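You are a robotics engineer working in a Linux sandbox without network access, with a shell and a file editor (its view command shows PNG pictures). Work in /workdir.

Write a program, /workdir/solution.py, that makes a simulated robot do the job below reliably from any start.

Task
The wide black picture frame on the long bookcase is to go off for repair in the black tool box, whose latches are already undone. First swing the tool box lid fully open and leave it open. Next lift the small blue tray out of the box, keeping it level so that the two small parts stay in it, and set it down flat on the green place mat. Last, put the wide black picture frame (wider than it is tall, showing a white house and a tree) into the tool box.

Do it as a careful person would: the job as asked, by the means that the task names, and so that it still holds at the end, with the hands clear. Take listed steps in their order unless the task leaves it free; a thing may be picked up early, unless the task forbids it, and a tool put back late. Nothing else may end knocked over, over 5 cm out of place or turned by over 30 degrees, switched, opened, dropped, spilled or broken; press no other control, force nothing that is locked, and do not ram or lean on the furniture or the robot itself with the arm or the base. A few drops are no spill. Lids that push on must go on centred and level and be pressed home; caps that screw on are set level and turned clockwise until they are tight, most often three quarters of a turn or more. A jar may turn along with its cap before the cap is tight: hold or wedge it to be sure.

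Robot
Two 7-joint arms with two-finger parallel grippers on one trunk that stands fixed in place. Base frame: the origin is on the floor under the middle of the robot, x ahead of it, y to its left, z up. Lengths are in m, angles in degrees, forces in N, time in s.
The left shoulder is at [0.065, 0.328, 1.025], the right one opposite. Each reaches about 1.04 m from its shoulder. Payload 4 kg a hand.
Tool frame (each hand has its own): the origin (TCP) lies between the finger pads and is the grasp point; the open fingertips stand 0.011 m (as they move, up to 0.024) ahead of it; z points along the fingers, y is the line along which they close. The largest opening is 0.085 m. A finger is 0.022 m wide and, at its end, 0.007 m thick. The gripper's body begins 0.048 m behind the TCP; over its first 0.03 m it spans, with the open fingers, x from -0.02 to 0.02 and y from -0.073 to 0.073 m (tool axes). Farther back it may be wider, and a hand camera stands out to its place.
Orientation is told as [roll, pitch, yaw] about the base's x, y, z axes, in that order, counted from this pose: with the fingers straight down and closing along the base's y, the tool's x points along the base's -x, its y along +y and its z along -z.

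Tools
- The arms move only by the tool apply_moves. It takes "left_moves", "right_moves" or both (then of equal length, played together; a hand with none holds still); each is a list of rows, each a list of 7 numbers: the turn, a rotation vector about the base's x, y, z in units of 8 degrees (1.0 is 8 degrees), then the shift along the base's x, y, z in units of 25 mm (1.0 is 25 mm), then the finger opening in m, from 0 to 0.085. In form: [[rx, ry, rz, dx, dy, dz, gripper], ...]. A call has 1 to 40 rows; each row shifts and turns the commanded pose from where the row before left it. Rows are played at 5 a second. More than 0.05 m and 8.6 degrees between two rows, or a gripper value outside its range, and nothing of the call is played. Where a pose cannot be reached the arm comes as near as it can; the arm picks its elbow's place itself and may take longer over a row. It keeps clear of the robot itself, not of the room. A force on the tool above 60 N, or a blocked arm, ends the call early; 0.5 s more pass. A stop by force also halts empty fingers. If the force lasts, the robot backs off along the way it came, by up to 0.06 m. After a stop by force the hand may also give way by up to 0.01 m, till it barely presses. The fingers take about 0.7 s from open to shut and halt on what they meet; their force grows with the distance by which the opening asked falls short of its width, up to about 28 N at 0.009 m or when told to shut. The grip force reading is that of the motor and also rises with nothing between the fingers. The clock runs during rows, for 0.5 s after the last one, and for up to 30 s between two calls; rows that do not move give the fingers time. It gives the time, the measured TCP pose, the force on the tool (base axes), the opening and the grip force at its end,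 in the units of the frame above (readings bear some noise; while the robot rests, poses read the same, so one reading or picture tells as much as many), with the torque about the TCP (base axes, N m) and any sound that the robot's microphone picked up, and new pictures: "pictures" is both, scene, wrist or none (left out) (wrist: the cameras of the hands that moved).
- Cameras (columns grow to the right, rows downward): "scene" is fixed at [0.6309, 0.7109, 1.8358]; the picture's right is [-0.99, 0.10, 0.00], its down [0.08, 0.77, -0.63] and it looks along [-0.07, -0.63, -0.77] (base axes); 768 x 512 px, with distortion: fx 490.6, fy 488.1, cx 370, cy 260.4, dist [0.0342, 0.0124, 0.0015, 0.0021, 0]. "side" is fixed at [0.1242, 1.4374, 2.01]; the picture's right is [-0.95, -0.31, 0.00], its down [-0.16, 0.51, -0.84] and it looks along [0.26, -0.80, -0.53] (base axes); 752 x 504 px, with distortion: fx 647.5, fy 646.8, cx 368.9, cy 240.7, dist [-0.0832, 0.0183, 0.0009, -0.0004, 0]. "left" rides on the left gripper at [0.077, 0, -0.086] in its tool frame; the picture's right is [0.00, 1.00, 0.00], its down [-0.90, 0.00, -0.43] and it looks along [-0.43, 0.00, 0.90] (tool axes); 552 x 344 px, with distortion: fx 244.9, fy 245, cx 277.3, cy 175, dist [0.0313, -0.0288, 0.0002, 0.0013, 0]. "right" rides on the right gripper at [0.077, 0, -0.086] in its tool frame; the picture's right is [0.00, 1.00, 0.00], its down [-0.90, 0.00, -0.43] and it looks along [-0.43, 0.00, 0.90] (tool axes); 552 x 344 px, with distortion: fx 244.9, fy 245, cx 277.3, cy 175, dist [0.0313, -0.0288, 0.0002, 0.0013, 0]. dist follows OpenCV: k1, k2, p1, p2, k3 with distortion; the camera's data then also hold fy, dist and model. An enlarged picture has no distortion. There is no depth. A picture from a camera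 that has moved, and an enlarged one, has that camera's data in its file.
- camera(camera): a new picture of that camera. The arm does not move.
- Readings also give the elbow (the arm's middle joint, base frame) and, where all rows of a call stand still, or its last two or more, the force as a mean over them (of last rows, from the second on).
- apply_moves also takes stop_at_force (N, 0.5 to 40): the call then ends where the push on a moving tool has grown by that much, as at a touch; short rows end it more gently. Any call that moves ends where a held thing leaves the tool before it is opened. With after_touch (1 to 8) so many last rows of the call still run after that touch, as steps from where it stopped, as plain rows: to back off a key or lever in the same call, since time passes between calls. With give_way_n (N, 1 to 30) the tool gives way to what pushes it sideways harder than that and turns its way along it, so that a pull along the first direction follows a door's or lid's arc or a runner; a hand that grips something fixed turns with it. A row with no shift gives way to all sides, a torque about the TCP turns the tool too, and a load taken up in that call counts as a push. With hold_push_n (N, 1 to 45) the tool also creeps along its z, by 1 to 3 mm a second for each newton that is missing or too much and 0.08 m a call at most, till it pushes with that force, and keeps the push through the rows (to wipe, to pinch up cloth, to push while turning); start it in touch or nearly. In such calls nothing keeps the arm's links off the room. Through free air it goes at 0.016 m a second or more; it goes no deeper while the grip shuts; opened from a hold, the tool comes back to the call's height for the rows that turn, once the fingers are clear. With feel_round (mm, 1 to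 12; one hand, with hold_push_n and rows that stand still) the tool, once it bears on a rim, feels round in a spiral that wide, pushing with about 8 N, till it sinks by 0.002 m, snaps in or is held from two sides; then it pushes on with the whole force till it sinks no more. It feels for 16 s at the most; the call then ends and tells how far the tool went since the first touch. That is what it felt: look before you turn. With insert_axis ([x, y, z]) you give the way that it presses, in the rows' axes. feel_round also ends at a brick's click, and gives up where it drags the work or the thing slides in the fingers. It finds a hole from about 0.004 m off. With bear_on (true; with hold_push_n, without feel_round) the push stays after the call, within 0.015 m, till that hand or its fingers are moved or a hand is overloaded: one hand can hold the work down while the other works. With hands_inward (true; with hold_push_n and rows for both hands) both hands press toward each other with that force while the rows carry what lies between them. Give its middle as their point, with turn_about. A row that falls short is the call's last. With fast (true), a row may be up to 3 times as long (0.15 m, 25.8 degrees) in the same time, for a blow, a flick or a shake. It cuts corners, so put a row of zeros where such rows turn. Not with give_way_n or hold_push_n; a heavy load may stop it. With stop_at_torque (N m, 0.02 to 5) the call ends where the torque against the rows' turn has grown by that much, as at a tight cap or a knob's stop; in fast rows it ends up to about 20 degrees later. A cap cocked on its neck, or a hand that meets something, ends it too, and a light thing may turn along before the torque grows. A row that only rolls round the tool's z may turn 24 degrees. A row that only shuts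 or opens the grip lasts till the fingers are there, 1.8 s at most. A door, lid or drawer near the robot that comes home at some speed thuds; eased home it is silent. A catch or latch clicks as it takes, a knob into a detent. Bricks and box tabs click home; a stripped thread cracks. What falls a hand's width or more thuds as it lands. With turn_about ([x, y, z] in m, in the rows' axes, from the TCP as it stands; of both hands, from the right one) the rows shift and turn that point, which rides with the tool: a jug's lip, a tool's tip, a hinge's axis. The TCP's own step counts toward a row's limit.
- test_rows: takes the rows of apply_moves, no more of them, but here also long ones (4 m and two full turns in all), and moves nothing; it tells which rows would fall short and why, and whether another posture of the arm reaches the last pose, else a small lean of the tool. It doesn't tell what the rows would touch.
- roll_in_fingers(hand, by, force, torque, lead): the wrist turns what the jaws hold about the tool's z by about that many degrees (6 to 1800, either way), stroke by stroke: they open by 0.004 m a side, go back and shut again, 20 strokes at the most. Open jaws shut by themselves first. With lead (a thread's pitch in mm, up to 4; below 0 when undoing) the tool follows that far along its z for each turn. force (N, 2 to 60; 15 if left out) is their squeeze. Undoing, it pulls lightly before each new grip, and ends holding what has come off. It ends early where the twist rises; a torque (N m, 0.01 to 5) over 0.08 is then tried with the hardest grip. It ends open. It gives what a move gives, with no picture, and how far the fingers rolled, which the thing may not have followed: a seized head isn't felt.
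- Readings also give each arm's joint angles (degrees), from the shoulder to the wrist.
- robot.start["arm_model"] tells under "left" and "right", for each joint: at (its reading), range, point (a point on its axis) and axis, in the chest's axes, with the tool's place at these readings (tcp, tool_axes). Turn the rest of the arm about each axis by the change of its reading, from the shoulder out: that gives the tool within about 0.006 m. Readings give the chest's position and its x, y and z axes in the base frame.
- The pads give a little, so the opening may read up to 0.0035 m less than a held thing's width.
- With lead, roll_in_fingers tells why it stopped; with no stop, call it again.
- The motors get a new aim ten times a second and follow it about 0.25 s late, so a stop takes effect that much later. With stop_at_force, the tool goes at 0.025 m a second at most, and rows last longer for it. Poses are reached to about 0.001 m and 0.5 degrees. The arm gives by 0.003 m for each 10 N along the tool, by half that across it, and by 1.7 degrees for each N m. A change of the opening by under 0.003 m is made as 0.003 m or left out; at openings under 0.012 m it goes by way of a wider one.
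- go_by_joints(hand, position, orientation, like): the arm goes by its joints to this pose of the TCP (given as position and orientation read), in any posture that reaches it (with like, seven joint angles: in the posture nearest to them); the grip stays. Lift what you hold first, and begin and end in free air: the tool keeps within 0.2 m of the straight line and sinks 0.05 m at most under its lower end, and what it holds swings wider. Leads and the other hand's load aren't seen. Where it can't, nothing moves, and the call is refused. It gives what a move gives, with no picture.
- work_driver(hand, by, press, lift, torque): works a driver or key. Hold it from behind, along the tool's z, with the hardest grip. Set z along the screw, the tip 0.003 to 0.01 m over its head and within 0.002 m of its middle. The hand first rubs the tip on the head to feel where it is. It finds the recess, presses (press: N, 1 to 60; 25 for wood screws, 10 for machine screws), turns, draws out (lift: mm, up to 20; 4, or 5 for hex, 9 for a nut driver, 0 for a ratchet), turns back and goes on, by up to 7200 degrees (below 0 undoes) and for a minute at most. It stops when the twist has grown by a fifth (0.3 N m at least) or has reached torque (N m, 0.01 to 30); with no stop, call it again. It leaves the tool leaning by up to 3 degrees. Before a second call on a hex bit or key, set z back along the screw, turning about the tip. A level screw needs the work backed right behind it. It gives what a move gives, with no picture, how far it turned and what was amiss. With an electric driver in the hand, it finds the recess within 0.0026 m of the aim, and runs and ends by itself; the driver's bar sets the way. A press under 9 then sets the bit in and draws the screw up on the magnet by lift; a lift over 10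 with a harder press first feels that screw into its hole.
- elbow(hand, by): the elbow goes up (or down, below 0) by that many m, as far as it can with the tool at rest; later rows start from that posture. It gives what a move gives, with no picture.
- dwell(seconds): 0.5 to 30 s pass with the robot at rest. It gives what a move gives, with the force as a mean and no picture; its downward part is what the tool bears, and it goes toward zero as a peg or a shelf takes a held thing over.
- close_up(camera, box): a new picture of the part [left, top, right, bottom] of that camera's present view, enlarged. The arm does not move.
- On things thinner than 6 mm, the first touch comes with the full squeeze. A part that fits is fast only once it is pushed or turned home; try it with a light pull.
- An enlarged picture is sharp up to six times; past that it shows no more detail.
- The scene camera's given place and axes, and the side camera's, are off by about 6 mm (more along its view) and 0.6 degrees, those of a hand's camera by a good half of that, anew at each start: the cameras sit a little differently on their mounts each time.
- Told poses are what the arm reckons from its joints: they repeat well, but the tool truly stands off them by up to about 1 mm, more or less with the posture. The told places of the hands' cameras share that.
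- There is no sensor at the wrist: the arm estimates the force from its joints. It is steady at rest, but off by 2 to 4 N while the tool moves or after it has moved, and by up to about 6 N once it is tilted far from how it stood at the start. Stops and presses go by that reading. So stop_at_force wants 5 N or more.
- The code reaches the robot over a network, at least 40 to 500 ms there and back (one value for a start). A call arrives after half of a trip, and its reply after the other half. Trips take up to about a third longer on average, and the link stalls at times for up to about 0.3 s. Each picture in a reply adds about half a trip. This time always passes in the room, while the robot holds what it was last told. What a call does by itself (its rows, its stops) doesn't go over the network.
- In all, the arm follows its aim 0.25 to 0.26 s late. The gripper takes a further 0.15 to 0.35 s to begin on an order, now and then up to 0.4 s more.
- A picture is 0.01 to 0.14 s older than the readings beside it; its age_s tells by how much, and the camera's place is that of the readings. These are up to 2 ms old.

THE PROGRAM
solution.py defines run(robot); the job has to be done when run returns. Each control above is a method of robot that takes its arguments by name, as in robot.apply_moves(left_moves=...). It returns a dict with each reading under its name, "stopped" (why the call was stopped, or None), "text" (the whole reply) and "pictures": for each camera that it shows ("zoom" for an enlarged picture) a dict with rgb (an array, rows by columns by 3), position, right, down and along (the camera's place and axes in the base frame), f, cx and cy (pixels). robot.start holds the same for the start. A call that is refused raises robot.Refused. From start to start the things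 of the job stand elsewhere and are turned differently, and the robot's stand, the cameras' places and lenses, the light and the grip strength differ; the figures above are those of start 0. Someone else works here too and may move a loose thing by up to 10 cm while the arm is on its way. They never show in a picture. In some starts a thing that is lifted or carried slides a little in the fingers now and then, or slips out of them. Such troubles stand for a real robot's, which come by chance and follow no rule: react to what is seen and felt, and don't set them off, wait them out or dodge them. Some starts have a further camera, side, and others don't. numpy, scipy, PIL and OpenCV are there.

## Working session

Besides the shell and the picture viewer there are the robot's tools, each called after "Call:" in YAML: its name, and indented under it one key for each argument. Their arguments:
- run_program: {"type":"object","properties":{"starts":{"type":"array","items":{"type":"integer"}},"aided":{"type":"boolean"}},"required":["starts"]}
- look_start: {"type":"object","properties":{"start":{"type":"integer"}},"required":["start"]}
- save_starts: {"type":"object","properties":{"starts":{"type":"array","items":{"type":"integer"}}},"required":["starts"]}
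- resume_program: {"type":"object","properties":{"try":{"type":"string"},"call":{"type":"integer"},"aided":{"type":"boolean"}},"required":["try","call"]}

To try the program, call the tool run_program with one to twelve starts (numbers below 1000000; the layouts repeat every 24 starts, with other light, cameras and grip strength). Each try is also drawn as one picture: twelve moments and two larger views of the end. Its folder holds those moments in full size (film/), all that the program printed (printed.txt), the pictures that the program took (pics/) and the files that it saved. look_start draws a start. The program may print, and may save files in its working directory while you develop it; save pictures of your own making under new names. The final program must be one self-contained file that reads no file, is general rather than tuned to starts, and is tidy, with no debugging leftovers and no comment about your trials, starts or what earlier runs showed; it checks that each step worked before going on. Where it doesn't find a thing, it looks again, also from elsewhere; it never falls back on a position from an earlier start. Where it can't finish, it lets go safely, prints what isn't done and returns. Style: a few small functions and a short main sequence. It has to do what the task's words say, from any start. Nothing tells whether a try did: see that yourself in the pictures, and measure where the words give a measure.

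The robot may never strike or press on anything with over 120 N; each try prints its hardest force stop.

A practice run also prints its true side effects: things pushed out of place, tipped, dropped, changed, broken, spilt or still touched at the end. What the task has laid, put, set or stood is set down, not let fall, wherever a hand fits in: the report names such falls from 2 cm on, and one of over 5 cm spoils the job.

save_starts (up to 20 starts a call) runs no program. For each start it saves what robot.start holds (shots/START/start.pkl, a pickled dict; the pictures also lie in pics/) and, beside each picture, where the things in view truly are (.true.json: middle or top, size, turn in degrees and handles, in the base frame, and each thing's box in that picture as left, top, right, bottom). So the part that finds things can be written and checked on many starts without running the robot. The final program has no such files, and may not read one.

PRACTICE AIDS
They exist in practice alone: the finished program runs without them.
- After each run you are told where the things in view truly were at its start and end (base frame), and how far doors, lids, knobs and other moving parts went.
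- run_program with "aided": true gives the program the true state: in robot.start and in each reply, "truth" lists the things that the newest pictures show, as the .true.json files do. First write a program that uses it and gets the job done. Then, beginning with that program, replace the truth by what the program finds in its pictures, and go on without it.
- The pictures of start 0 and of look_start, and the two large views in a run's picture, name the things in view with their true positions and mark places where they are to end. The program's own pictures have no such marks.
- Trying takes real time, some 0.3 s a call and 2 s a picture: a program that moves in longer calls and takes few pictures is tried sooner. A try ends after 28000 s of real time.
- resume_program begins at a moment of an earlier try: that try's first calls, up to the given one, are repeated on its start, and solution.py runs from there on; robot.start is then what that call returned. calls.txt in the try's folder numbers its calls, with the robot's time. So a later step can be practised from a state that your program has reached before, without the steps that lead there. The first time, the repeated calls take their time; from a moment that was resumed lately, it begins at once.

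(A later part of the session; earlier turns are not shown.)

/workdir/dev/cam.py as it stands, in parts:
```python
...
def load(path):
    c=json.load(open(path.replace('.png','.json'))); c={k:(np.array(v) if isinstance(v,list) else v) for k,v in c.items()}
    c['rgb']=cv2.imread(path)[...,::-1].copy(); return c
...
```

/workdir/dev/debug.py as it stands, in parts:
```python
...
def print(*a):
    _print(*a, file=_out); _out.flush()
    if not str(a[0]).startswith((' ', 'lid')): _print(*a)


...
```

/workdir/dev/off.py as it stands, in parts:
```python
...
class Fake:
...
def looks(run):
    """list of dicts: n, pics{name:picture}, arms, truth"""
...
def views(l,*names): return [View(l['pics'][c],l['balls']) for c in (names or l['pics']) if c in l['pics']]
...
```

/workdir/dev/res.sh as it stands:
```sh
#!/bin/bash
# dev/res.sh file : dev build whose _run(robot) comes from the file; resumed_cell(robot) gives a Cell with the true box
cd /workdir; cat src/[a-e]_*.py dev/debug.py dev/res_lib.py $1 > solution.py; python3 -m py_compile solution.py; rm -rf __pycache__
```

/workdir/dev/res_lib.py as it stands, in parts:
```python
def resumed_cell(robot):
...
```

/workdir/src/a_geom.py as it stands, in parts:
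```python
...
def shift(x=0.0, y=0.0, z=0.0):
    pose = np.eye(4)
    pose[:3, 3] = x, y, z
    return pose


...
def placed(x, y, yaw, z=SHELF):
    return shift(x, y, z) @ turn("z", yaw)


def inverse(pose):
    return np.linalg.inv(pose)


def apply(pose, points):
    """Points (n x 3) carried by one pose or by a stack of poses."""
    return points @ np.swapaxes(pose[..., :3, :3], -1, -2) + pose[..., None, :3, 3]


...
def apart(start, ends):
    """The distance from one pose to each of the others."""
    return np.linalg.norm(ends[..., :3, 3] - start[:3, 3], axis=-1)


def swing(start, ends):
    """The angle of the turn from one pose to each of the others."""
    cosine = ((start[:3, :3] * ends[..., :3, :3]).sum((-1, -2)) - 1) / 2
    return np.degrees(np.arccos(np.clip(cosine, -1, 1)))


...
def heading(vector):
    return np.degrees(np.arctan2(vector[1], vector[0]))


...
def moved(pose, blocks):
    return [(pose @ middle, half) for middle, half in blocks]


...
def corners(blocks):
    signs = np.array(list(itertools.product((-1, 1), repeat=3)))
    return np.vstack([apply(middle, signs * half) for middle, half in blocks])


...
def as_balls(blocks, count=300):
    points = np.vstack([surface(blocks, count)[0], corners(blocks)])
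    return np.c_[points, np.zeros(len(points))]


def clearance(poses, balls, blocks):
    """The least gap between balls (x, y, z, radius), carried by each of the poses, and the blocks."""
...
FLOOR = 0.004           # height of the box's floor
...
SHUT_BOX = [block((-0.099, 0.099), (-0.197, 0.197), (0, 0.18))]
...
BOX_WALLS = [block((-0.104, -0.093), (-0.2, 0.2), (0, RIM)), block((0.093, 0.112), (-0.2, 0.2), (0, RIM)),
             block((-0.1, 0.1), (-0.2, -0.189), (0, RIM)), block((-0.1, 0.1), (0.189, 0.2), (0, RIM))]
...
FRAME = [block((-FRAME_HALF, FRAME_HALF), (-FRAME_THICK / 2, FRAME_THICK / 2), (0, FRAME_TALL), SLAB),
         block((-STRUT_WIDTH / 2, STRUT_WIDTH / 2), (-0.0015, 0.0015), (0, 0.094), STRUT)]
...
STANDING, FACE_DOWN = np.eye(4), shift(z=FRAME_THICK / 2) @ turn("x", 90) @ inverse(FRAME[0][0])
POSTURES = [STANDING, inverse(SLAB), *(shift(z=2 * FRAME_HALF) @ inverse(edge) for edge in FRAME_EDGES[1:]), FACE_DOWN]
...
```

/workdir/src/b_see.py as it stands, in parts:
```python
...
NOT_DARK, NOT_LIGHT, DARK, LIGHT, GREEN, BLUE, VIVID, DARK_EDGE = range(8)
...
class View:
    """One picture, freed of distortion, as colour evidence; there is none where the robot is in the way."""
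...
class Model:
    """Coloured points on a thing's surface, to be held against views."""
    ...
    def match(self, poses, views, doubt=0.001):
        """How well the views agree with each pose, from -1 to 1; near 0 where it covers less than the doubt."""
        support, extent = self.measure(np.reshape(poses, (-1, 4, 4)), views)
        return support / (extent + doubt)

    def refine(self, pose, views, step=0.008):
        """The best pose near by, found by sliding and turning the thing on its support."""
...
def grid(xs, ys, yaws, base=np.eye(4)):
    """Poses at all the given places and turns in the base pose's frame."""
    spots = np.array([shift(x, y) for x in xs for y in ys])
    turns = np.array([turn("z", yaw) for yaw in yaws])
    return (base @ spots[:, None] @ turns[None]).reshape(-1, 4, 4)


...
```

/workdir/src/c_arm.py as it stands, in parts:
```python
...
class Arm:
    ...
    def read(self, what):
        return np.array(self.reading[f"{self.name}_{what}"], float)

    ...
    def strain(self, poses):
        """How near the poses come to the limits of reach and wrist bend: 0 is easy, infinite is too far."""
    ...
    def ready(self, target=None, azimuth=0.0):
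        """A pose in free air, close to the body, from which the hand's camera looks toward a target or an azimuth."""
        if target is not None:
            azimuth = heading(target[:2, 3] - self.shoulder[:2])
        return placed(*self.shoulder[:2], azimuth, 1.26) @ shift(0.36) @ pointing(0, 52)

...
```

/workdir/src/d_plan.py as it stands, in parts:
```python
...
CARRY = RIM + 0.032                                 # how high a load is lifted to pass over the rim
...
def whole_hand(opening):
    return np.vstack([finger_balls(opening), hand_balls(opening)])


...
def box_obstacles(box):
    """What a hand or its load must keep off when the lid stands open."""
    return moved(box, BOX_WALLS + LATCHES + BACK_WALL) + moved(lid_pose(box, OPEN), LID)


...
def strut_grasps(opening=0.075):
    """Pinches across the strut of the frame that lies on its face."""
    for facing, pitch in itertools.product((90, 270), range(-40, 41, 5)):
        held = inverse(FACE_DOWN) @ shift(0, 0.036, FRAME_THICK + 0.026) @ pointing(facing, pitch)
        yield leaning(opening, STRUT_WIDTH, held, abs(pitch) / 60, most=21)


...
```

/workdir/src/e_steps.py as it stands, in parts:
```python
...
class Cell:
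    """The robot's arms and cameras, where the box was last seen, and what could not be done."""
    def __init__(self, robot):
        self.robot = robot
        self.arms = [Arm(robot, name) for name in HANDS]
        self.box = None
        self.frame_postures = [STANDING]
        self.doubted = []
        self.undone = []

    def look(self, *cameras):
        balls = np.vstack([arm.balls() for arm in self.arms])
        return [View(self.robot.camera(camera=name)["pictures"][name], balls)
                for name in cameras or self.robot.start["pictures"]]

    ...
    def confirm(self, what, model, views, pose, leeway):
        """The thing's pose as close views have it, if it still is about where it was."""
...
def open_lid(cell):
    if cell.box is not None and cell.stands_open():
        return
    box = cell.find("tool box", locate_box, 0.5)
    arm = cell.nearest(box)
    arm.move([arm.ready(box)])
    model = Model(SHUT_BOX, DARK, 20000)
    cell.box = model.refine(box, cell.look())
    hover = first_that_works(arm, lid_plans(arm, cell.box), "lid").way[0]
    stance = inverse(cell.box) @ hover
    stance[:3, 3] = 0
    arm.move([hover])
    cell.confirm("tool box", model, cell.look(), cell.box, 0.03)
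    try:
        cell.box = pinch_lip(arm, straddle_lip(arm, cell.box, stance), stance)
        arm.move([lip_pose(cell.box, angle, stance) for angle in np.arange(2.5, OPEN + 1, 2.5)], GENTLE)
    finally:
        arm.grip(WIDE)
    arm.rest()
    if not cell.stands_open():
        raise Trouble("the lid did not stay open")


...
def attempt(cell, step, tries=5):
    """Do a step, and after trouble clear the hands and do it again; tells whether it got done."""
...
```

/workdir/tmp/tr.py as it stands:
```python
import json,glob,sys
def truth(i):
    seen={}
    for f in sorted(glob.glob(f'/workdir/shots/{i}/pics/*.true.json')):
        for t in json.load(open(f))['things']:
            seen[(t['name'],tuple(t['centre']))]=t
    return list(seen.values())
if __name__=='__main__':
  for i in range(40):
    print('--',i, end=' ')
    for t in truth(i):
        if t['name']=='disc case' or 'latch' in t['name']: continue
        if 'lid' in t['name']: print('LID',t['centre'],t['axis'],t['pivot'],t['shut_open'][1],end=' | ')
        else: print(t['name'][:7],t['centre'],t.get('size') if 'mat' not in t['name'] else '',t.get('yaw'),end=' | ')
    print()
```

View /workdir/tmp/m6.png

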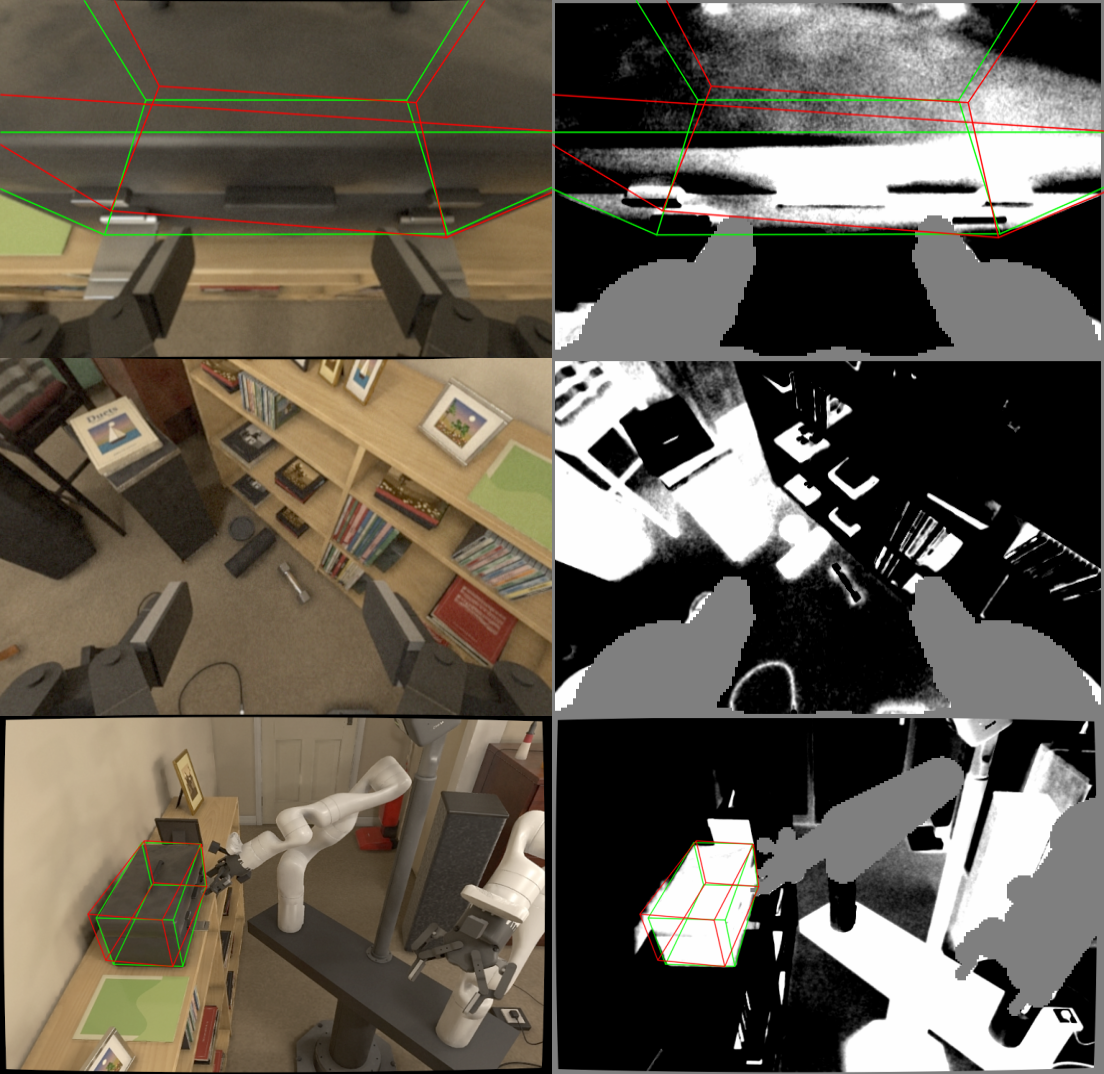

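```bash
cd /workdir; cat > tmp/m7.py <<'E'
exec(open('/workdir/dev/off.py').read())
m=Model(SHUT_BOX,DARK,20000)
for run in sorted(glob.glob('/workdir/runs/02[234]_*')):
    L=looks(run); l=L[2]; box=m.refine(L[1]['T']['box'],views(L[1]))
    h=min(l['arms'],key=lambda a:apart(a.pose,box)).name; out=[]
    for names in (['scene'],[c for c in l['pics'] if c!=h]):
        V=views(l,*names); p=m.refine(box,V,0.0075); out.append('%3.0f mm %.1f deg m%.2f (%.2f)'%(apart(p,box)*1000,swing(p,box),m.match(p,V)[0],m.match(box,V)[0]))
    print(run[-12:],' | '.join(out),flush=True); del L
E
python3 tmp/m7.py; cat dev/res_lib.py; cat tmp/r1.py
```

```text
022_start101  18 mm 1.6 deg m0.90 (0.82) |   3 mm 2.3 deg m0.84 (0.83)
022_start103  14 mm 0.5 deg m0.94 (0.89) |   7 mm 0.5 deg m0.88 (0.86)
022_start104   3 mm 0.7 deg m0.88 (0.88) |   5 mm 0.9 deg m0.84 (0.84)
022_start105   7 mm 1.4 deg m0.93 (0.92) |  11 mm 1.4 deg m0.89 (0.89)
022_start107  16 mm 0.9 deg m0.85 (0.78) |   8 mm 0.5 deg m0.89 (0.88)
022_start108   5 mm 0.9 deg m0.93 (0.92) |   3 mm 0.5 deg m0.85 (0.85)
022_start110  11 mm 7.3 deg m0.86 (0.85) |   4 mm 0.5 deg m0.86 (0.86)
022_start112  21 mm 2.8 deg m0.90 (0.84) |   6 mm 1.9 deg m0.87 (0.86)
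022_start116   4 mm 0.5 deg m0.91 (0.90) |   2 mm 0.2 deg m0.92 (0.92)
022_start119  24 mm 1.4 deg m0.92 (0.82) |   4 mm 0.2 deg m0.86 (0.86)
/022_start98  27 mm 1.2 deg m0.94 (0.80) |   6 mm 2.6 deg m0.83 (0.82)
/022_start99   4 mm 0.2 deg m0.89 (0.88) |   1 mm 1.2 deg m0.85 (0.85)
023_start120  34 mm 0.9 deg m0.88 (0.72) |   3 mm 1.9 deg m0.78 (0.78)
023_start121  11 mm 1.2 deg m0.92 (0.88) |   2 mm 0.9 deg m0.83 (0.83)
023_start122  13 mm 0.5 deg m0.91 (0.86) |   6 mm 0.0 deg m0.85 (0.86)
023_start123  34 mm 8.0 deg m0.86 (0.78) |   5 mm 0.2 deg m0.85 (0.86)
023_start124   7 mm 0.0 deg m0.88 (0.88) |   1 mm 1.6 deg m0.86 (0.86)
023_start125   7 mm 6.3 deg m0.90 (0.89) |   3 mm 0.5 deg m0.85 (0.85)
023_start126   0 mm 0.2 deg m0.93 (0.93) |   4 mm 0.0 deg m0.89 (0.88)
023_start127  17 mm 0.2 deg m0.90 (0.84) |   8 mm 0.7 deg m0.86 (0.84)
023_start128  19 mm 0.2 deg m0.92 (0.83) |  12 mm 4.2 deg m0.84 (0.85)
023_start130   8 mm 0.0 deg m0.80 (0.79) |   6 mm 0.5 deg m0.86 (0.84)
023_start131  15 mm 0.9 deg m0.86 (0.77) |   4 mm 1.2 deg m0.89 (0.90)
023_start133  10 mm 1.4 deg m0.91 (0.87) |   3 mm 1.6 deg m0.88 (0.86)
024_start134   8 mm 0.5 deg m0.90 (0.88) |   4 mm 2.3 deg m0.85 (0.84)
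024_start135  14 mm 0.2 deg m0.90 (0.80) |   8 mm 1.4 deg m0.89 (0.87)
024_start136   7 mm 0.2 deg m0.93 (0.90) |   2 mm 1.9 deg m0.85 (0.84)
024_start137   7 mm 0.2 deg m0.87 (0.83) |   4 mm 0.9 deg m0.91 (0.90)
024_start140   3 mm 0.2 deg m0.92 (0.92) |   4 mm 0.0 deg m0.92 (0.92)
024_start145   6 mm 0.2 deg m0.90 (0.89) |   5 mm 1.6 deg m0.85 (0.84)
024_start147   2 mm 0.0 deg m0.85 (0.84) |   3 mm 1.2 deg m0.85 (0.84)
024_start149  16 mm 1.9 deg m0.92 (0.88) |   4 mm 0.2 deg m0.84 (0.83)
024_start151   8 mm 0.7 deg m0.89 (0.86) |   1 mm 1.6 deg m0.86 (0.86)
024_start152  17 mm 1.4 deg m0.86 (0.77) |   6 mm 1.6 deg m0.83 (0.83)
024_start154   7 mm 0.5 deg m0.89 (0.87) |   7 mm 0.0 deg m0.88 (0.85)
024_start156   5 mm 1.6 deg m0.89 (0.88) |   7 mm 2.3 deg m0.85 (0.83)


def resumed_cell(robot):
    robot.start = dict(robot.start)
    robot.start.setdefault('arm_model', {h: {'point': [0, [0.065, y, 0]]} for h, y in (('left', .328), ('right', -.328))})
    names = []
    for c in ('scene', 'right', 'left', 'side'):
        try: robot.camera(camera=c); names.append(c)
        except robot.Refused: pass
    robot.start['pictures'] = dict.fromkeys(names)
    cell = Cell(robot); cell.box = TRUE['box'] @ shift(0.002, 0.002)
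    for a in cell.arms: a.opening = min(WIDE, max(float(a.read('opening')), 0))
    return cell
def _run(robot):
    cell = resumed_cell(robot)
    print(attempt(cell, stow_frame, 3)); attempt(cell, Cell.rest)
```

```bash
cd /workdir; python3 - <<'E'
p='src/e_steps.py'; s=open(p).read()
s=s.replace("        self.box = None\n","        self.cameras = list(robot.start[\"pictures\"])\n        self.box = None\n",1)
s=s.replace("""        return [View(self.robot.camera(camera=name)["pictures"][name], balls)
                for name in cameras or self.robot.start["pictures"]]""","""        return [View(self.robot.camera(camera=name)["pictures"][name], balls) for name in cameras or self.cameras]""")
s=s.replace("""    cell.confirm("tool box", model, cell.look(), cell.box, 0.03)""","""    farther_off = [name for name in cell.cameras if name != arm.name]
    cell.confirm("tool box", model, cell.look(*farther_off), cell.box, 0.03)""")
open(p,'w').write(s)
E
grep -n "farther_off\|cameras" src/e_steps.py; cat > tmp/r2.py <<'E'
def _run(robot):
    cell = resumed_cell(robot); cell.frame_postures = POSTURES
    print(attempt(cell, stow_frame, 4)); attempt(cell, Cell.rest)
E
dev/res.sh tmp/r2.py; sed -n 115,120p runs/024_start152/calls.txt | cut -c1-150
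```

```text
6:    """The robot's arms and cameras, where the box was last seen, and what could not be done."""
11:        self.cameras = list(robot.start["pictures"])
17:    def look(self, *cameras):
19:        return [View(self.robot.camera(camera=name)["pictures"][name], balls) for name in cameras or self.cameras]
29:        """Look for a thing; where it is not seen, turn the hands' cameras to either side and look again."""
106:    farther_off = [name for name in cell.cameras if name != arm.name]
107:    cell.confirm("tool box", model, cell.look(*farther_off), cell.box, 0.03)
115 201.3 s apply_moves
116 202.6 s apply_moves
117 203.7 s go_by_joints
118 203.9 s camera
119 204.4 s camera
120 204.7 s camera
```

Call:
resume_program:
  try: "runs/024_start152"
  call: 117
  aided: true

```text
start 152: the program ran to its end; ended at 657 s after 174 calls; force stops 0; side effects: picture frame was let fall 4 cm into its place; picture: runs/025_start152/film.png
truly, at the start (base frame, m): tool box lid middle [0.727, 0.06, 1.095], turned to -0.0 degrees (shut 0.0, open 100.0); cork place mat middle [0.73, 0.39, 0.931], turned -90.0 degrees; picture frame middle [0.746, -0.253, 1.002], turned 138.0 degrees; tool box left latch middle [0.597, 0.172, 1.02], turned to 90.0 degrees (shut 0.0, open 90.0); tool box right latch middle [0.597, -0.052, 1.02], turned to 90.0 degrees (shut 0.0, open 90.0); disc case middle [0.678, 0.341, 0.812], turned -90.0 degrees; disc case middle [0.677, 0.377, 0.812], turned -90.0 degrees; disc case middle [0.679, 0.305, 0.812], turned -90.0 degrees; disc case middle [0.682, 0.317, 0.812], turned -90.0 degrees; disc case middle [0.681, 0.293, 0.812], turned -90.0 degrees; disc case middle [0.683, 0.353, 0.812], turned -90.0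 degrees; disc case middle [0.679, 0.269, 0.812], turned -90.0 degrees; disc case middle [0.686, 0.329, 0.812], turned -90.0 degrees; disc case middle [0.685, 0.365, 0.812], turned -90.0 degrees; disc case middle [0.68, 0.401, 0.812], turned -90.0 degrees; disc case middle [0.678, 0.257, 0.812], turned -90.0 degrees
truly, at the end (base frame, m): tool box lid middle [0.899, 0.063, 1.153], turned to 100.0 degrees (shut 0.0, open 100.0); label dish middle [0.73, 0.392, 0.943], turned -45.0 degrees; cork place mat middle [0.73, 0.39, 0.931], turned -90.0 degrees; picture frame middle [0.717, -0.313, 0.946], turned 151.0 degrees; gig box top [0.733, 0.062, 0.934], turned -90.0 degrees; tool box left latch middle [0.6, 0.173, 1.02], turned to 90.0 degrees (shut 0.0, open 90.0); tool box right latch middle [0.601, -0.051, 1.02], turned to 90.0 degrees (shut 0.0, open 90.0); fader cap middle [0.715, 0.406, 0.943], turned -44.0 degrees
truly, parts that move: tool box lid turns from 0 (shut) to 100 (open) degrees: -0 at the start, -0 to 100 on the way, 100 at the end; tool box left latch turns from 0 (shut) to 90 (open) degrees: 90 at the start, 90 to 90 on the way, 90 at the end; tool box right latch turns from 0 (shut) to 90 (open) degrees: 90 at the start, 90 to 90 on the way, 90 at the end
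stow_frame: the frame is not seen in the box
stow_frame: the frame is not seen in the box
stow_frame: the frame is not seen in the box
stow_frame: the right hand did not get there (stopped in row 7 (right hand): the held thing left the tool; the commanded pose is now the measured one)
False
```

```bash
cd /workdir; grep -v ' test ' runs/025_start152/log.txt | grep -v "^  #[0-9]* l " | cut -c1-215 | head -120
```

```text
  #1 look [('tool box ', [0.899, 0.063, 1.153], 100.0), ('label dis', [0.73, 0.392, 0.943], 0), ('picture f', [0.832, -0.252, 0.946], 102)]
 * cell box at [735.  63. 930.] yaw 0.6 ERR [2. 2. 0. 0.]
 * lid 100.0 100.0
  #10 look [('tool box ', [0.899, 0.063, 1.153], 100.0), ('label dis', [0.73, 0.392, 0.943], 0), ('picture f', [0.832, -0.252, 0.946], 102)]
  #12 look [('tool box ', [0.899, 0.063, 1.153], 100.0), ('label dis', [0.73, 0.392, 0.943], 0), ('picture f', [0.832, -0.252, 0.946], 102)]
 * frame at [ 692.  190. 1020.] yaw 30.6 posture 3 ERR [-105.8  489.4   58.7 -113.4] match -0.11 12.9s
  #17 look [('tool box ', [0.899, 0.063, 1.153], 100.0), ('label dis', [0.73, 0.392, 0.943], 0), ('picture f', [0.832, -0.252, 0.946], 102)]
 * frame at [ 801. -310.  961.] yaw 144.8 posture 4 ERR [  2.7 -10.5   0.    0.8] match 0.41 43.2s
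  #21 r t264 n1 p[ 414.8 -321.3 1260. ] o[   0   52 -178] F[-1.  -1.6  1.5] op85.2 q[  0 -28   0 108  -1  48   1]   
  #23 r t268 n11 p[ 785.3 -329.8 1037.2] o[   0   40 -125] F[-0.3  0.1  0.1] op75.1 q[ -5  51  30  46 -63  83  84]   
  #24 look [('tool box ', [0.899, 0.063, 1.153], 100.0), ('label dis', [0.73, 0.392, 0.943], 0), ('picture f', [0.832, -0.252, 0.946], 102)]
 * confirm frame at [ 797. -309.  961.] yaw 144.1 posture 4 ERR [ -0.8 -10.1   0.    0.1] match 0.99 moved 3 mm 1 deg
  #29 r t272 n1 p[ 782.3 -330.1 1036.3] o[   0   40 -126] F[0.  0.5 0.2] op75.1 q[ -4  50  31  49 -63  81  85]   
  #30 r t277 n8 p[ 815.5 -282.5  968.2] o[   0   40 -126] F[-1.9 -1.   1.7] op75.1 q[  0  55  28  49 -64  73  85] {'stop_at_force': 12.0}  
  #31 look [('tool box ', [0.899, 0.063, 1.153], 100.0), ('label dis', [0.73, 0.392, 0.943], 0), ('picture f', [0.832, -0.252, 0.946], 102)]
 * confirm frame at [ 796. -310.  961.] yaw 144.4 posture 4 ERR [ -2.  -11.2   0.    0.4] match 0.99 moved 2 mm 0 deg
  #32 r t278 n1 p[ 816.4 -283.8  967.3] o[   0   40 -126] F[-1.   0.3  1.4] op75.1 q[  0  56  28  48 -64  73  85]   
  #33 r t280 n3 p[ 816.3 -283.9  970.3] o[   0   40 -126] F[0.2 2.3 2.2] op57.1 q[  0  55  28  48 -64  73  85] {'pictures': 'wrist'}  
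      held [('picture f', [20.0, 31.0, -24.0], 102)]
  #34 r t285 n20 p[ 700.5 -348.2 1124.6] o[  -1   40 -120] F[-0.4  0.8 -2.3] op56.8 q[ -7  40  30  51 -59  93  88] {'pictures': 'wrist'}  
      held [('picture f', [16.0, 33.0, -24.0], 102)]
  #35 r t291 n11 p[ 702.1 -349.   997.4] o[   0   40 -120] F[-0.8  0.2 -1. ] op56.8 q[ -5  44  29  68 -61  80 104] {'stop_at_force': 5.0, 'pictures': 'wrist'}  
      held [('picture f', [17.0, 33.0, -23.0], 102)]
  #36 r t295 n19 p[ 700.  -348.3  970.4] o[   0   40 -119] F[0.2 0.  3.1] op56.8 q[ -5  44  28  71 -62  76 107] {'stop_at_force': 5.0, 'pictures': 'wrist'} stopped in row 17 (right hand): the force on the tool chang
      held [('picture f', [17.0, 33.0, -24.0], 102)]
  #37 r t297 n3 p[ 700.  -348.2  970.5] o[   0   40 -119] F[ 0.3 -0.1  2.3] op75.7 q[ -5  44  28  72 -62  76 107]   
  #38 r t301 n13 p[ 682.4 -378.5 1107.3] o[   0   40 -119] F[ 0.3  0.1 -1.1] op75.7 q[-10  39  30  56 -58  92  94]   
  #39 r t304 n9 p[ 414.3 -358.9 1259.6] o[  0  52 176] F[0.1 0.1 2.2] op75.7 q[-25 -28  -7 108 -17  50  18]   
  #40 r t305 n1 p[ 414.5 -358.9 1259.7] o[  0  52 176] F[0.2 0.7 2.4] op85.2 q[-25 -28  -7 108 -17  50  18]   
  #41 r t307 n0 p[ 415.5 -331.4 1259.6] o[   0   52 -180] F[-0.9 -0.6  0.6] op85.2 q[  0 -28   0 108   0  48   1]   
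  #43 look [('tool box ', [0.899, 0.063, 1.153], 100.0), ('label dis', [0.73, 0.392, 0.943], 0), ('picture f', [0.717, -0.315, 0.946], 102)]
  #45 look [('tool box ', [0.899, 0.063, 1.153], 100.0), ('label dis', [0.73, 0.392, 0.943], 0), ('picture f', [0.717, -0.315, 0.946], 102)]
 * frame at [ 656.  236. 1020.] yaw 170.6 posture 2 ERR [-33.8 602.2  58.7  18.6] match 0.03 13.2s
stow_frame: the frame is not seen in the box
  #50 look [('tool box ', [0.899, 0.063, 1.153], 100.0), ('label dis', [0.73, 0.392, 0.943], 0), ('picture f', [0.717, -0.315, 0.946], 102)]
 * lid 102.0 100.0
  #55 look [('tool box ', [0.899, 0.063, 1.153], 100.0), ('label dis', [0.73, 0.392, 0.943], 0), ('picture f', [0.717, -0.315, 0.946], 102)]
  #57 look [('tool box ', [0.899, 0.063, 1.153], 100.0), ('label dis', [0.73, 0.392, 0.943], 0), ('picture f', [0.717, -0.315, 0.946], 102)]
 * frame at [ 706.  196. 1020.] yaw 34.3 posture 3 ERR [  15.9  561.9   58.7 -117.7] match 0.03 8.9s
  #62 look [('tool box ', [0.899, 0.063, 1.153], 100.0), ('label dis', [0.73, 0.392, 0.943], 0), ('picture f', [0.717, -0.315, 0.946], 102)]
 * frame at [ 692. -381.  961.] yaw 151.3 posture 4 ERR [  2.2 -14.3   0.   -0.7] match 0.41 29.5s
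  #66 r t385 n1 p[ 413.7 -359.8 1260.1] o[  0  52 176] F[-0.6  0.3  1.6] op85.2 q[ -2 -28   2 108   1  48   0]   
  #68 r t390 n9 p[ 678.4 -402.9 1037.1] o[   0   40 -119] F[0.4 0.2 0.2] op75.1 q[ -3  47  52  64 -73  98 108]   
  #69 look [('tool box ', [0.899, 0.063, 1.153], 100.0), ('label dis', [0.73, 0.392, 0.943], 0), ('picture f', [0.717, -0.315, 0.946], 102)]
 * confirm frame at [ 689. -379.  961.] yaw 151.3 posture 4 ERR [ -1.1 -12.4   0.   -0.7] match 0.97 moved 4 mm 0 deg
  #74 r t394 n1 p[ 677.1 -400.9 1037.3] o[   0   40 -119] F[-0.1 -0.6  0.3] op75.1 q[ -2  46  52  66 -73  97 109]   
  #75 r t399 n8 p[ 704.  -350.4  967.1] o[   0   40 -118] F[-0.4 -0.7  1.4] op75.1 q[  4  51  50  70 -76  89 112] {'stop_at_force': 12.0}  
  #76 look [('tool box ', [0.899, 0.063, 1.153], 100.0), ('label dis', [0.73, 0.392, 0.943], 0), ('picture f', [0.717, -0.315, 0.946], 102)]
 * confirm frame at [ 689. -378.  961.] yaw 151.1 posture 4 ERR [ -0.4 -11.8   0.   -0.9] match 0.96 moved 1 mm 0 deg
  #77 r t400 n1 p[ 703.8 -351.2  968.6] o[   0   40 -119] F[0.1 0.6 0.6] op75.1 q[  4  51  50  70 -76  89 111]   
  #78 r t402 n3 p[ 703.9 -351.2  968.5] o[   0   40 -119] F[0.9 0.3 0.8] op51.7 q[  3  51  50  70 -76  89 111] {'pictures': 'wrist'}  
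      held [('picture f', [19.0, 36.0, -23.0], 102)]
  #79 r t405 n12 p[ 700.9 -348.7 1126.1] o[   0   40 -119] F[-0.7  1.2 -2.8] op51.7 q[  1  43  52  51 -73 101  92] {'pictures': 'wrist'}  
      held [('picture f', [19.0, 36.0, -22.0], 102)]
  #80 r t411 n11 p[ 700.7 -348.7  998.5] o[   0   40 -119] F[ 1.1  0.2 -0.2] op51.7 q[  5  48  52  69 -75  90 108] {'stop_at_force': 5.0, 'pictures': 'wrist'}  
      held [('picture f', [19.0, 37.0, -23.0], 103)]
  #81 r t416 n20 p[ 701.4 -348.7  968.3] o[   0   40 -120] F[0.4 0.  1.2] op51.7 q[  4  50  50  71 -76  88 111] {'stop_at_force': 5.0, 'pictures': 'wrist'} stopped in row 19 (right hand): the force on the tool chang
      held [('picture f', [19.0, 37.0, -22.0], 102)]
  #82 r t418 n3 p[ 701.3 -348.8  968.3] o[   0   40 -120] F[-0.1  0.1  0.7] op74.8 q[  4  50  50  71 -76  88 111]   
  #83 r t421 n14 p[ 683.6 -379.5 1107.1] o[   0   40 -120] F[ 0.7  0.2 -2.2] op74.8 q[ -2  43  51  56 -71 101  97]   
  #84 r t425 n9 p[ 414.8 -358.4 1260.3] o[  0  52 176] F[-0.7  0.1  1.8] op74.8 q[ -8 -28  -1 108  -4  48   4]   
  #85 r t426 n1 p[ 414.7 -358.  1259. ] o[  0  52 176] F[-0.7  0.2  1.8] op84.8 q[ -8 -28  -1 108  -4  48   4]   
  #86 r t427 n0 p[ 415.3 -331.3 1260.5] o[  0  52 180] F[ 0.1 -1.7  0.8] op84.8 q[ -6 -28  -2 108  -5  48   5]   
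  #88 look [('tool box ', [0.899, 0.063, 1.153], 100.0), ('label dis', [0.73, 0.392, 0.943], 0), ('picture f', [0.721, -0.312, 0.946], 102)]
  #90 look [('tool box ', [0.899, 0.063, 1.153], 100.0), ('label dis', [0.73, 0.392, 0.943], 0), ('picture f', [0.721, -0.312, 0.946], 102)]
 * frame at [ 803.  251. 1020.] yaw 74.6 posture 2 ERR [109.5 613.8  58.7 -77.4] match -0.07 12.7s
stow_frame: the frame is not seen in the box
  #95 look [('tool box ', [0.899, 0.063, 1.153], 100.0), ('label dis', [0.73, 0.392, 0.943], 0), ('picture f', [0.721, -0.312, 0.946], 102)]
 * lid 100.0 100.0
  #100 look [('tool box ', [0.899, 0.063, 1.153], 100.0), ('label dis', [0.73, 0.392, 0.943], 0), ('picture f', [0.721, -0.312, 0.946], 102)]
  #102 look [('tool box ', [0.899, 0.063, 1.153], 100.0), ('label dis', [0.73, 0.392, 0.943], 0), ('picture f', [0.721, -0.312, 0.946], 102)]
 * frame at [ 809.  236. 1020.] yaw 70.6 posture 2 ERR [115.3 599.   58.7 -81.4] match -0.07 11.9s
  #107 look [('tool box ', [0.899, 0.063, 1.153], 100.0), ('label dis', [0.73, 0.392, 0.943], 0), ('picture f', [0.721, -0.312, 0.946], 102)]
 * frame at [ 696. -378.  961.] yaw 151.1 posture 4 ERR [  2.1 -14.8   0.   -0.9] match 0.41 29.1s
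  #111 r t509 n1 p[ 414.  -358.7 1259.2] o[  0  52 176] F[-1.   1.6  1.2] op84.8 q[ -7 -28   0 108  -4  48   5]   
  #113 r t513 n9 p[ 682.3 -401.  1037.7] o[   0   40 -119] F[-0.8  0.1  0.4] op74.8 q[ -6  44  42  63 -67  93 106]   
  #114 look [('tool box ', [0.899, 0.063, 1.153], 100.0), ('label dis', [0.73, 0.392, 0.943], 0), ('picture f', [0.721, -0.312, 0.946], 102)]
 * confirm frame at [ 694. -375.  961.] yaw 152.2 posture 4 ERR [ -0.  -12.2   0.    0.2] match 0.98 moved 3 mm 1 deg
  #119 r t518 n1 p[ 682.1 -397.7 1036.7] o[   1   40 -117] F[-0.1 -1.   0.4] op74.8 q[ -6  44  42  63 -66  93 107]   
  #120 r t522 n8 p[ 708.8 -347.3  967.3] o[   0   40 -118] F[ 0.3 -0.9  0.6] op74.8 q[ -1  49  40  68 -70  84 110] {'stop_at_force': 12.0}  
  #121 look [('tool box ', [0.899, 0.063, 1.153], 100.0), ('label dis', [0.73, 0.392, 0.943], 0), ('picture f', [0.721, -0.312, 0.946], 102)]
 * confirm frame at [ 693. -375.  961.] yaw 151.8 posture 4 ERR [ -0.5 -11.5   0.   -0.2] match 0.96 moved 1 mm 0 deg
  #122 r t524 n1 p[ 708.6 -347.3  967.8] o[   0   40 -118] F[ 0.2 -0.7 -0.7] op74.8 q[  0  49  40  68 -69  84 109]   
  #123 r t526 n3 p[ 708.9 -347.2  968.2] o[   0   40 -118] F[-1.1  0.2 -0.4] op51.2 q[  0  49  40  68 -69  84 109] {'pictures': 'wrist'}  
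      held [('picture f', [18.0, 37.0, -22.0], 102)]
  #124 r t529 n12 p[ 701.3 -348.3 1126.6] o[   0   40 -120] F[-1.8  0.2 -2.2] op51.2 q[ -2  41  42  51 -67  97  90] {'pictures': 'wrist'}  
      held [('picture f', [20.0, 36.0, -22.0], 102)]
  #125 r t535 n11 p[ 700.5 -348.8  997.5] o[   0   40 -119] F[-0.2 -0.1 -0.4] op51.2 q[  1  46  42  69 -69  86 107] {'stop_at_force': 5.0, 'pictures': 'wrist'}  
      held [('picture f', [19.0, 37.0, -23.0], 102)]
  #126 r t539 n19 p[ 700.7 -347.9  968.3] o[   0   40 -119] F[1.4 0.  1.3] op51.2 q[  0  48  41  72 -70  83 110] {'stop_at_force': 5.0, 'pictures': 'wrist'} stopped in row 18 (right hand): the force on the tool chan
      held [('picture f', [19.0, 37.0, -22.0], 102)]
  #127 r t541 n3 p[ 700.7 -347.9  968.3] o[   0   40 -119] F[1.3 0.  1.5] op74.8 q[  0  48  41  72 -70  83 110]   
  #128 r t545 n14 p[ 682.9 -378.7 1107.6] o[   0   40 -120] F[ 0.5  0.  -1.7] op74.8 q[ -5  41  42  56 -66  97  96]   
  #129 r t548 n9 p[ 414.3 -359.4 1258.9] o[  0  52 176] F[ 0.7 -0.7 -0.4] op74.8 q[-18 -28  -5 108 -11  48  12]   
  #130 r t549 n1 p[ 414.1 -359.7 1259.3] o[  0  52 176] F[ 0.3 -0.7  0.3] op84.8 q[-18 -28  -4 108 -11  48  12]   
  #131 r t550 n0 p[ 415.2 -331.5 1259.4] o[   0   52 -180] F[-0.8 -1.5  0.8] op84.8 q[  0 -28   0 108   0  48   1]   
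  #133 look [('tool box ', [0.899, 0.063, 1.153], 100.0), ('label dis', [0.73, 0.392, 0.943], 0), ('picture f', [0.72, -0.311, 0.946], 102)]
  #135 look [('tool box ', [0.899, 0.063, 1.153], 100.0), ('label dis', [0.73, 0.392, 0.943], 0), ('picture f', [0.72, -0.311, 0.946], 102)]
 * frame at [ 803.  252. 1020.] yaw 75.1 posture 2 ERR [110.8 613.8  58.7 -75.9] match -0.05 10.3s
stow_frame: the frame is not seen in the box
  #140 look [('tool box ', [0.899, 0.063, 1.153], 100.0), ('label dis', [0.73, 0.392, 0.943], 0), ('picture f', [0.72, -0.311, 0.946], 102)]
 * lid 102.0 100.0
  #145 look [('tool box ', [0.899, 0.063, 1.153], 100.0), ('label dis', [0.73, 0.392, 0.943], 0), ('picture f', [0.72, -0.311, 0.946], 102)]
  #147 look [('tool box ', [0.899, 0.063, 1.153], 100.0), ('label dis', [0.73, 0.392, 0.943], 0), ('picture f', [0.72, -0.311, 0.946], 102)]
 * frame at [ 801.  250. 1020.] yaw 75.3 posture 2 ERR [109.5 612.3  58.7 -75.7] match -0.07 8.2s
  #152 look [('tool box ', [0.899, 0.063, 1.153], 100.0), ('label dis', [0.73, 0.392, 0.943], 0), ('picture f', [0.72, -0.311, 0.946], 102)]
 * frame at [ 696. -377.  961.] yaw 151.6 posture 4 ERR [  3.8 -14.8   0.    0.6] match 0.41 33.5s
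  #156 r t629 n1 p[ 414.  -357.2 1261.1] o[ -1  52 176] F[0.2 0.4 0.9] op84.8 q[ -2 -28   2 108   1  48   0]   
  #158 r t633 n9 p[ 683.5 -399.9 1036.6] o[   0   40 -119] F[-0.5  0.8  0.3] op74.8 q[ -3  46  50  63 -72  96 107]   
  #159 look [('tool box ', [0.899, 0.063, 1.153], 100.0), ('label dis', [0.73, 0.392, 0.943], 0), ('picture f', [0.72, -0.311, 0.946], 102)]
 * confirm frame at [ 691. -375.  961.] yaw 151.3 posture 4 ERR [ -0.7 -12.8   0.    0.3] match 0.98 moved 5 mm 0 deg
  #164 r t637 n1 p[ 678.4 -396.3 1036.9] o[   0   40 -119] F[ 0.8  0.4 -0.3] op74.8 q[ -2  46  50  65 -71  96 108]   
  #165 r t641 n8 p[ 706.4 -346.6  968. ] o[   0   40 -118] F[0.2 0.  0.8] op74.8 q[  3  50  48  70 -75  88 111] {'stop_at_force': 12.0}  
  #166 look [('tool box ', [0.899, 0.063, 1.153], 100.0), ('label dis', [0.73, 0.392, 0.943], 0), ('picture f', [0.72, -0.311, 0.946], 102)]
 * confirm frame at [ 691. -374.  961.] yaw 150.6 posture 4 ERR [ -0.4 -12.    0.   -0.4] match 0.96 moved 1 mm 1 deg
  #167 r t643 n1 p[ 706.4 -346.9  968.3] o[   0   40 -119] F[-0.1  0.3  0.1] op74.8 q[  3  50  48  70 -75  87 111]   
  #168 r t645 n3 p[ 706.8 -347.2  968.1] o[   0   40 -119] F[-0.5  0.5 -1. ] op51.2 q[  3  50  48  70 -75  87 110] {'pictures': 'wrist'}  
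      held [('picture f', [19.0, 36.0, -22.0], 102)]
  #169 r t647 n12 p[ 697.6 -346.2 1064. ] o[   0   40 -118] F[ 1.   1.  -1.9] op39.9 q[  2  44  49  62 -72  94 101] {'pictures': 'wrist'} stopped in row 7 (right hand): the held thing left the tool; the comma 
      held [('picture f', [19.0, 33.0, -118.0], 102)]
```

View /workdir/runs/025_start152/film.png

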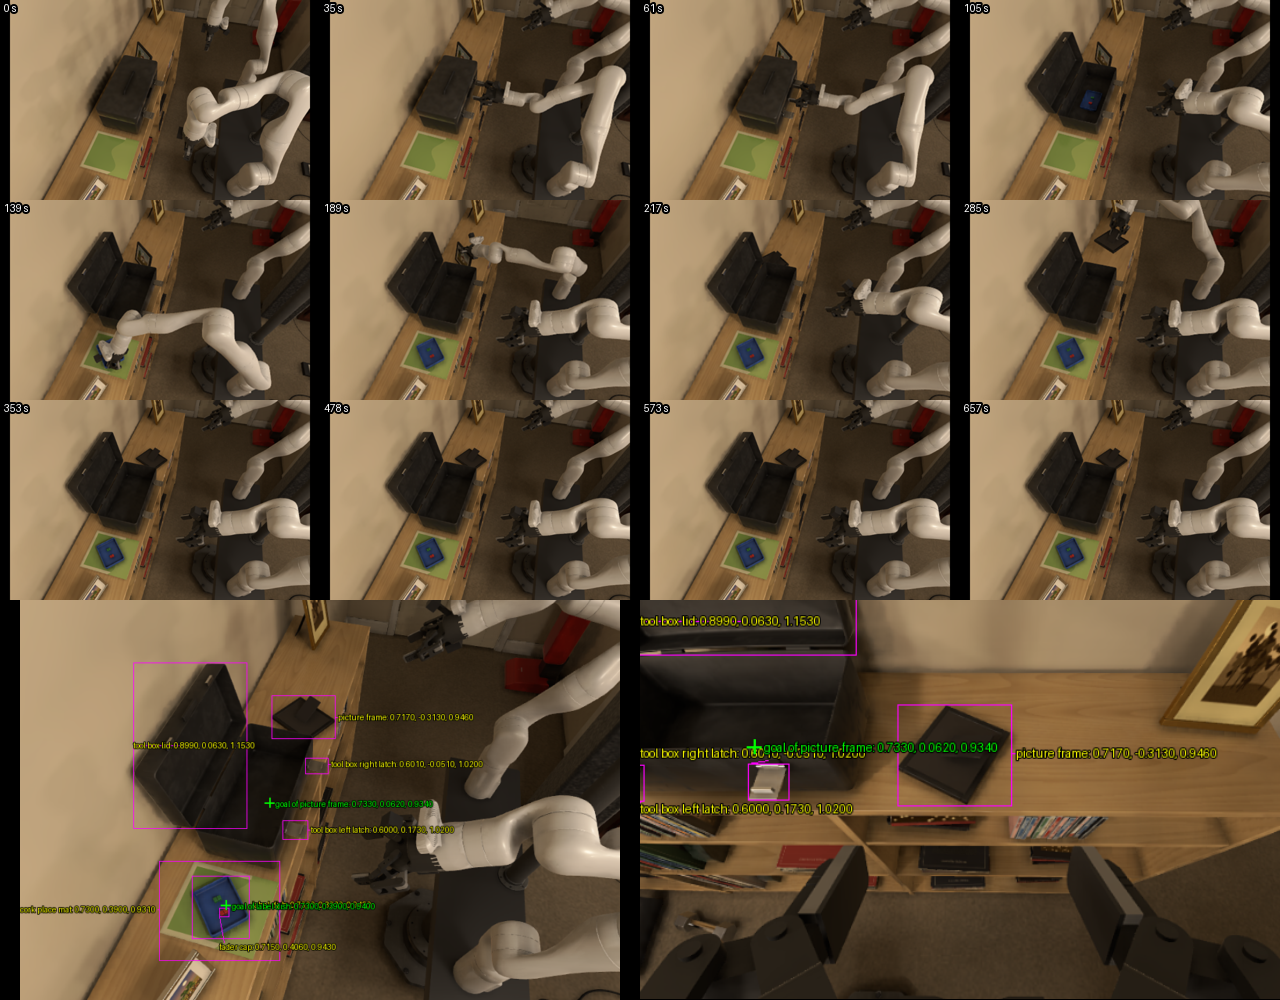

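```bash
cd /workdir; cat dev/t_plan.py; cat > tmp/m8.py <<'E'
exec(open('/workdir/dev/off.py').read())
st=pickle.load(open('/workdir/shots/8/start.pkl','rb')); arm=Arm(Fake(st),'right')
box=placed(.735,.063,0.6); frame=placed(0.717,-0.315,151)@shift(0,0.0)@FACE_DOWN
class A(Arm):
    pose=None
arm=A(Fake(st),'right'); arm.pose=arm.ready(frame)
c=apply(FACE_DOWN,corners(FRAME)); print(c.min(0)*1000,c.max(0)*1000)
inside = grid((-0.025, 0, 0.025), np.arange(-0.12, 0.121, 0.03), range(0, 360, 10), box @ shift(z=FLOOR)) @ FACE_DOWN
cl=clearance(inside,as_balls(FRAME),moved(box,BOX_WALLS)); print(np.sort(cl)[::-1][:30]*1000)
ob=box_obstacles(box)
for g in inside[cl>0.012]:
    out=[]
    for gr in strut_grasps():
        h=g@gr.held; out.append((clearance(h,whole_hand(gr.opening),ob)*1000,float(arm.strain(shift(z=CARRY)@h)),float(arm.strain(h))))
    out=np.array(out); ok=(out[:,0]>5)&np.isfinite(out[:,1:]).all(1)
    print((inverse(box)@g@inverse(FACE_DOWN))[:2,3]*1000,round(heading((g@inverse(FACE_DOWN))[:2,0])),'aloft',clearance(shift(z=CARRY)@g,as_balls(FRAME),ob).round(3),'ok',ok.sum(),'clear',(out[:,0]>5).sum(),'reach',np.isfinite(out[:,1:]).all(1).sum())
E
python3 tmp/m8.py
```

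```text
import sys; sys.path.insert(0,'/workdir/tmp'); sys.path.insert(0,'/workdir/dev')
from off import *
from tr import truth
def setpose(a,P):
    a.reading=dict(a.reading); a.reading[a.name+'_position']=P[:3,3]; a.reading[a.name+'_orientation']=Rotation.from_matrix((P@turn('y',180))[:3,:3]).as_euler('xyz',degrees=True)
def desc(P):
    z=P[:3,2]; return 'p%s t%.0f az%.0f'%((P[:3,3]*100).round().astype(int),np.degrees(np.arccos(-z[2])),heading(z))
def scene(i):
    s=pickle.load(open(f'/workdir/shots/{i}/start.pkl','rb')); T=true_poses(truth(i)); arms=[Arm(Fake(s),h) for h in HANDS]
    return T,(lambda p:min(arms,key=lambda a:np.linalg.norm(a.shoulder-p[:3,3])))
def first(g):
    p=next(g,None); return p and p.way
if __name__=='__main__':
  for i in map(int,sys.argv[1:]):
    T,nearest=scene(i); box=T['box']; t=time.time()
    a=nearest(box); setpose(a,a.ready(box)); p=first(lid_plans(a,box)); print(i,'lid',a.name[0],p and 't%.0f'%np.degrees(np.arccos(-p[1][2,2])),end=' ')
    tray=box@shift(z=FLOOR); a=nearest(between(box,T['mat'],0.3)); setpose(a,a.ready(box))
    p=first(tray_plans(a,box,tray,[shift(y=0.02),shift(y=-0.02)],T['mat'])); print('| tray',p and 't%.0f'%np.degrees(np.arccos(-p[1][2,2])),p and '%.2f sl%.0f'%(a.strain(np.array(p)).max(),1000*apart(p[2],p[3])),end=' ')
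    a=nearest(T['frame']); setpose(a,a.ready(T['frame']))
    p=first(frame_plans(a,box,T['frame'])); print('| frame',((inverse(box)@T['frame'])[:2,3]*100).round(),round(heading((inverse(box)@T['frame'])[:2,0])),p and desc(p[1]),p and 'drag%.0f sl%.0f'%(1000*apart(p[1],p[2]),1000*apart(p[2],p[3])),'->',p and desc(p[-1]),p and '%.2f'%a.strain(np.array(p)).max(),'%.1fs'%(time.time()-t))
[-86.  -72.3  -0. ] [86.  72.2 61.4]
[20.7 20.7 20.7 20.7 20.7 20.7 20.7 20.7 20.7 20.7 13.  13.  13.  13.   7.   7.   7.   7.   7.   7.   7.   7.   7.   7.   7.   7.   7.   7.   6.9  6.9]
[  0. -90.] 91 aloft 0.038 ok 0 clear 6 reach 8
[  0. -90.] -89 aloft 0.038 ok 1 clear 7 reach 4
[  0. -60.] 91 aloft 0.042 ok 0 clear 8 reach 8
[ -0. -60.] -89 aloft 0.042 ok 1 clear 7 reach 4
[  0. -30.] 91 aloft 0.042 ok 0 clear 8 reach 6
[  0. -30.] -89 aloft 0.042 ok 0 clear 7 reach 2
[ 0. -0.] 91 aloft 0.042 ok 0 clear 8 reach 4
[ 0. -0.] -89 aloft 0.042 ok 0 clear 7 reach 0
[ 0. 30.] 91 aloft 0.042 ok 0 clear 8 reach 4
[-0. 30.] -89 aloft 0.042 ok 0 clear 7 reach 0
[ 0. 60.] 91 aloft 0.042 ok 0 clear 8 reach 2
[ 0. 60.] -89 aloft 0.042 ok 0 clear 7 reach 0
[ 0. 90.] 91 aloft 0.038 ok 0 clear 6 reach 0
[ 0. 90.] -89 aloft 0.038 ok 0 clear 7 reach 0
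```

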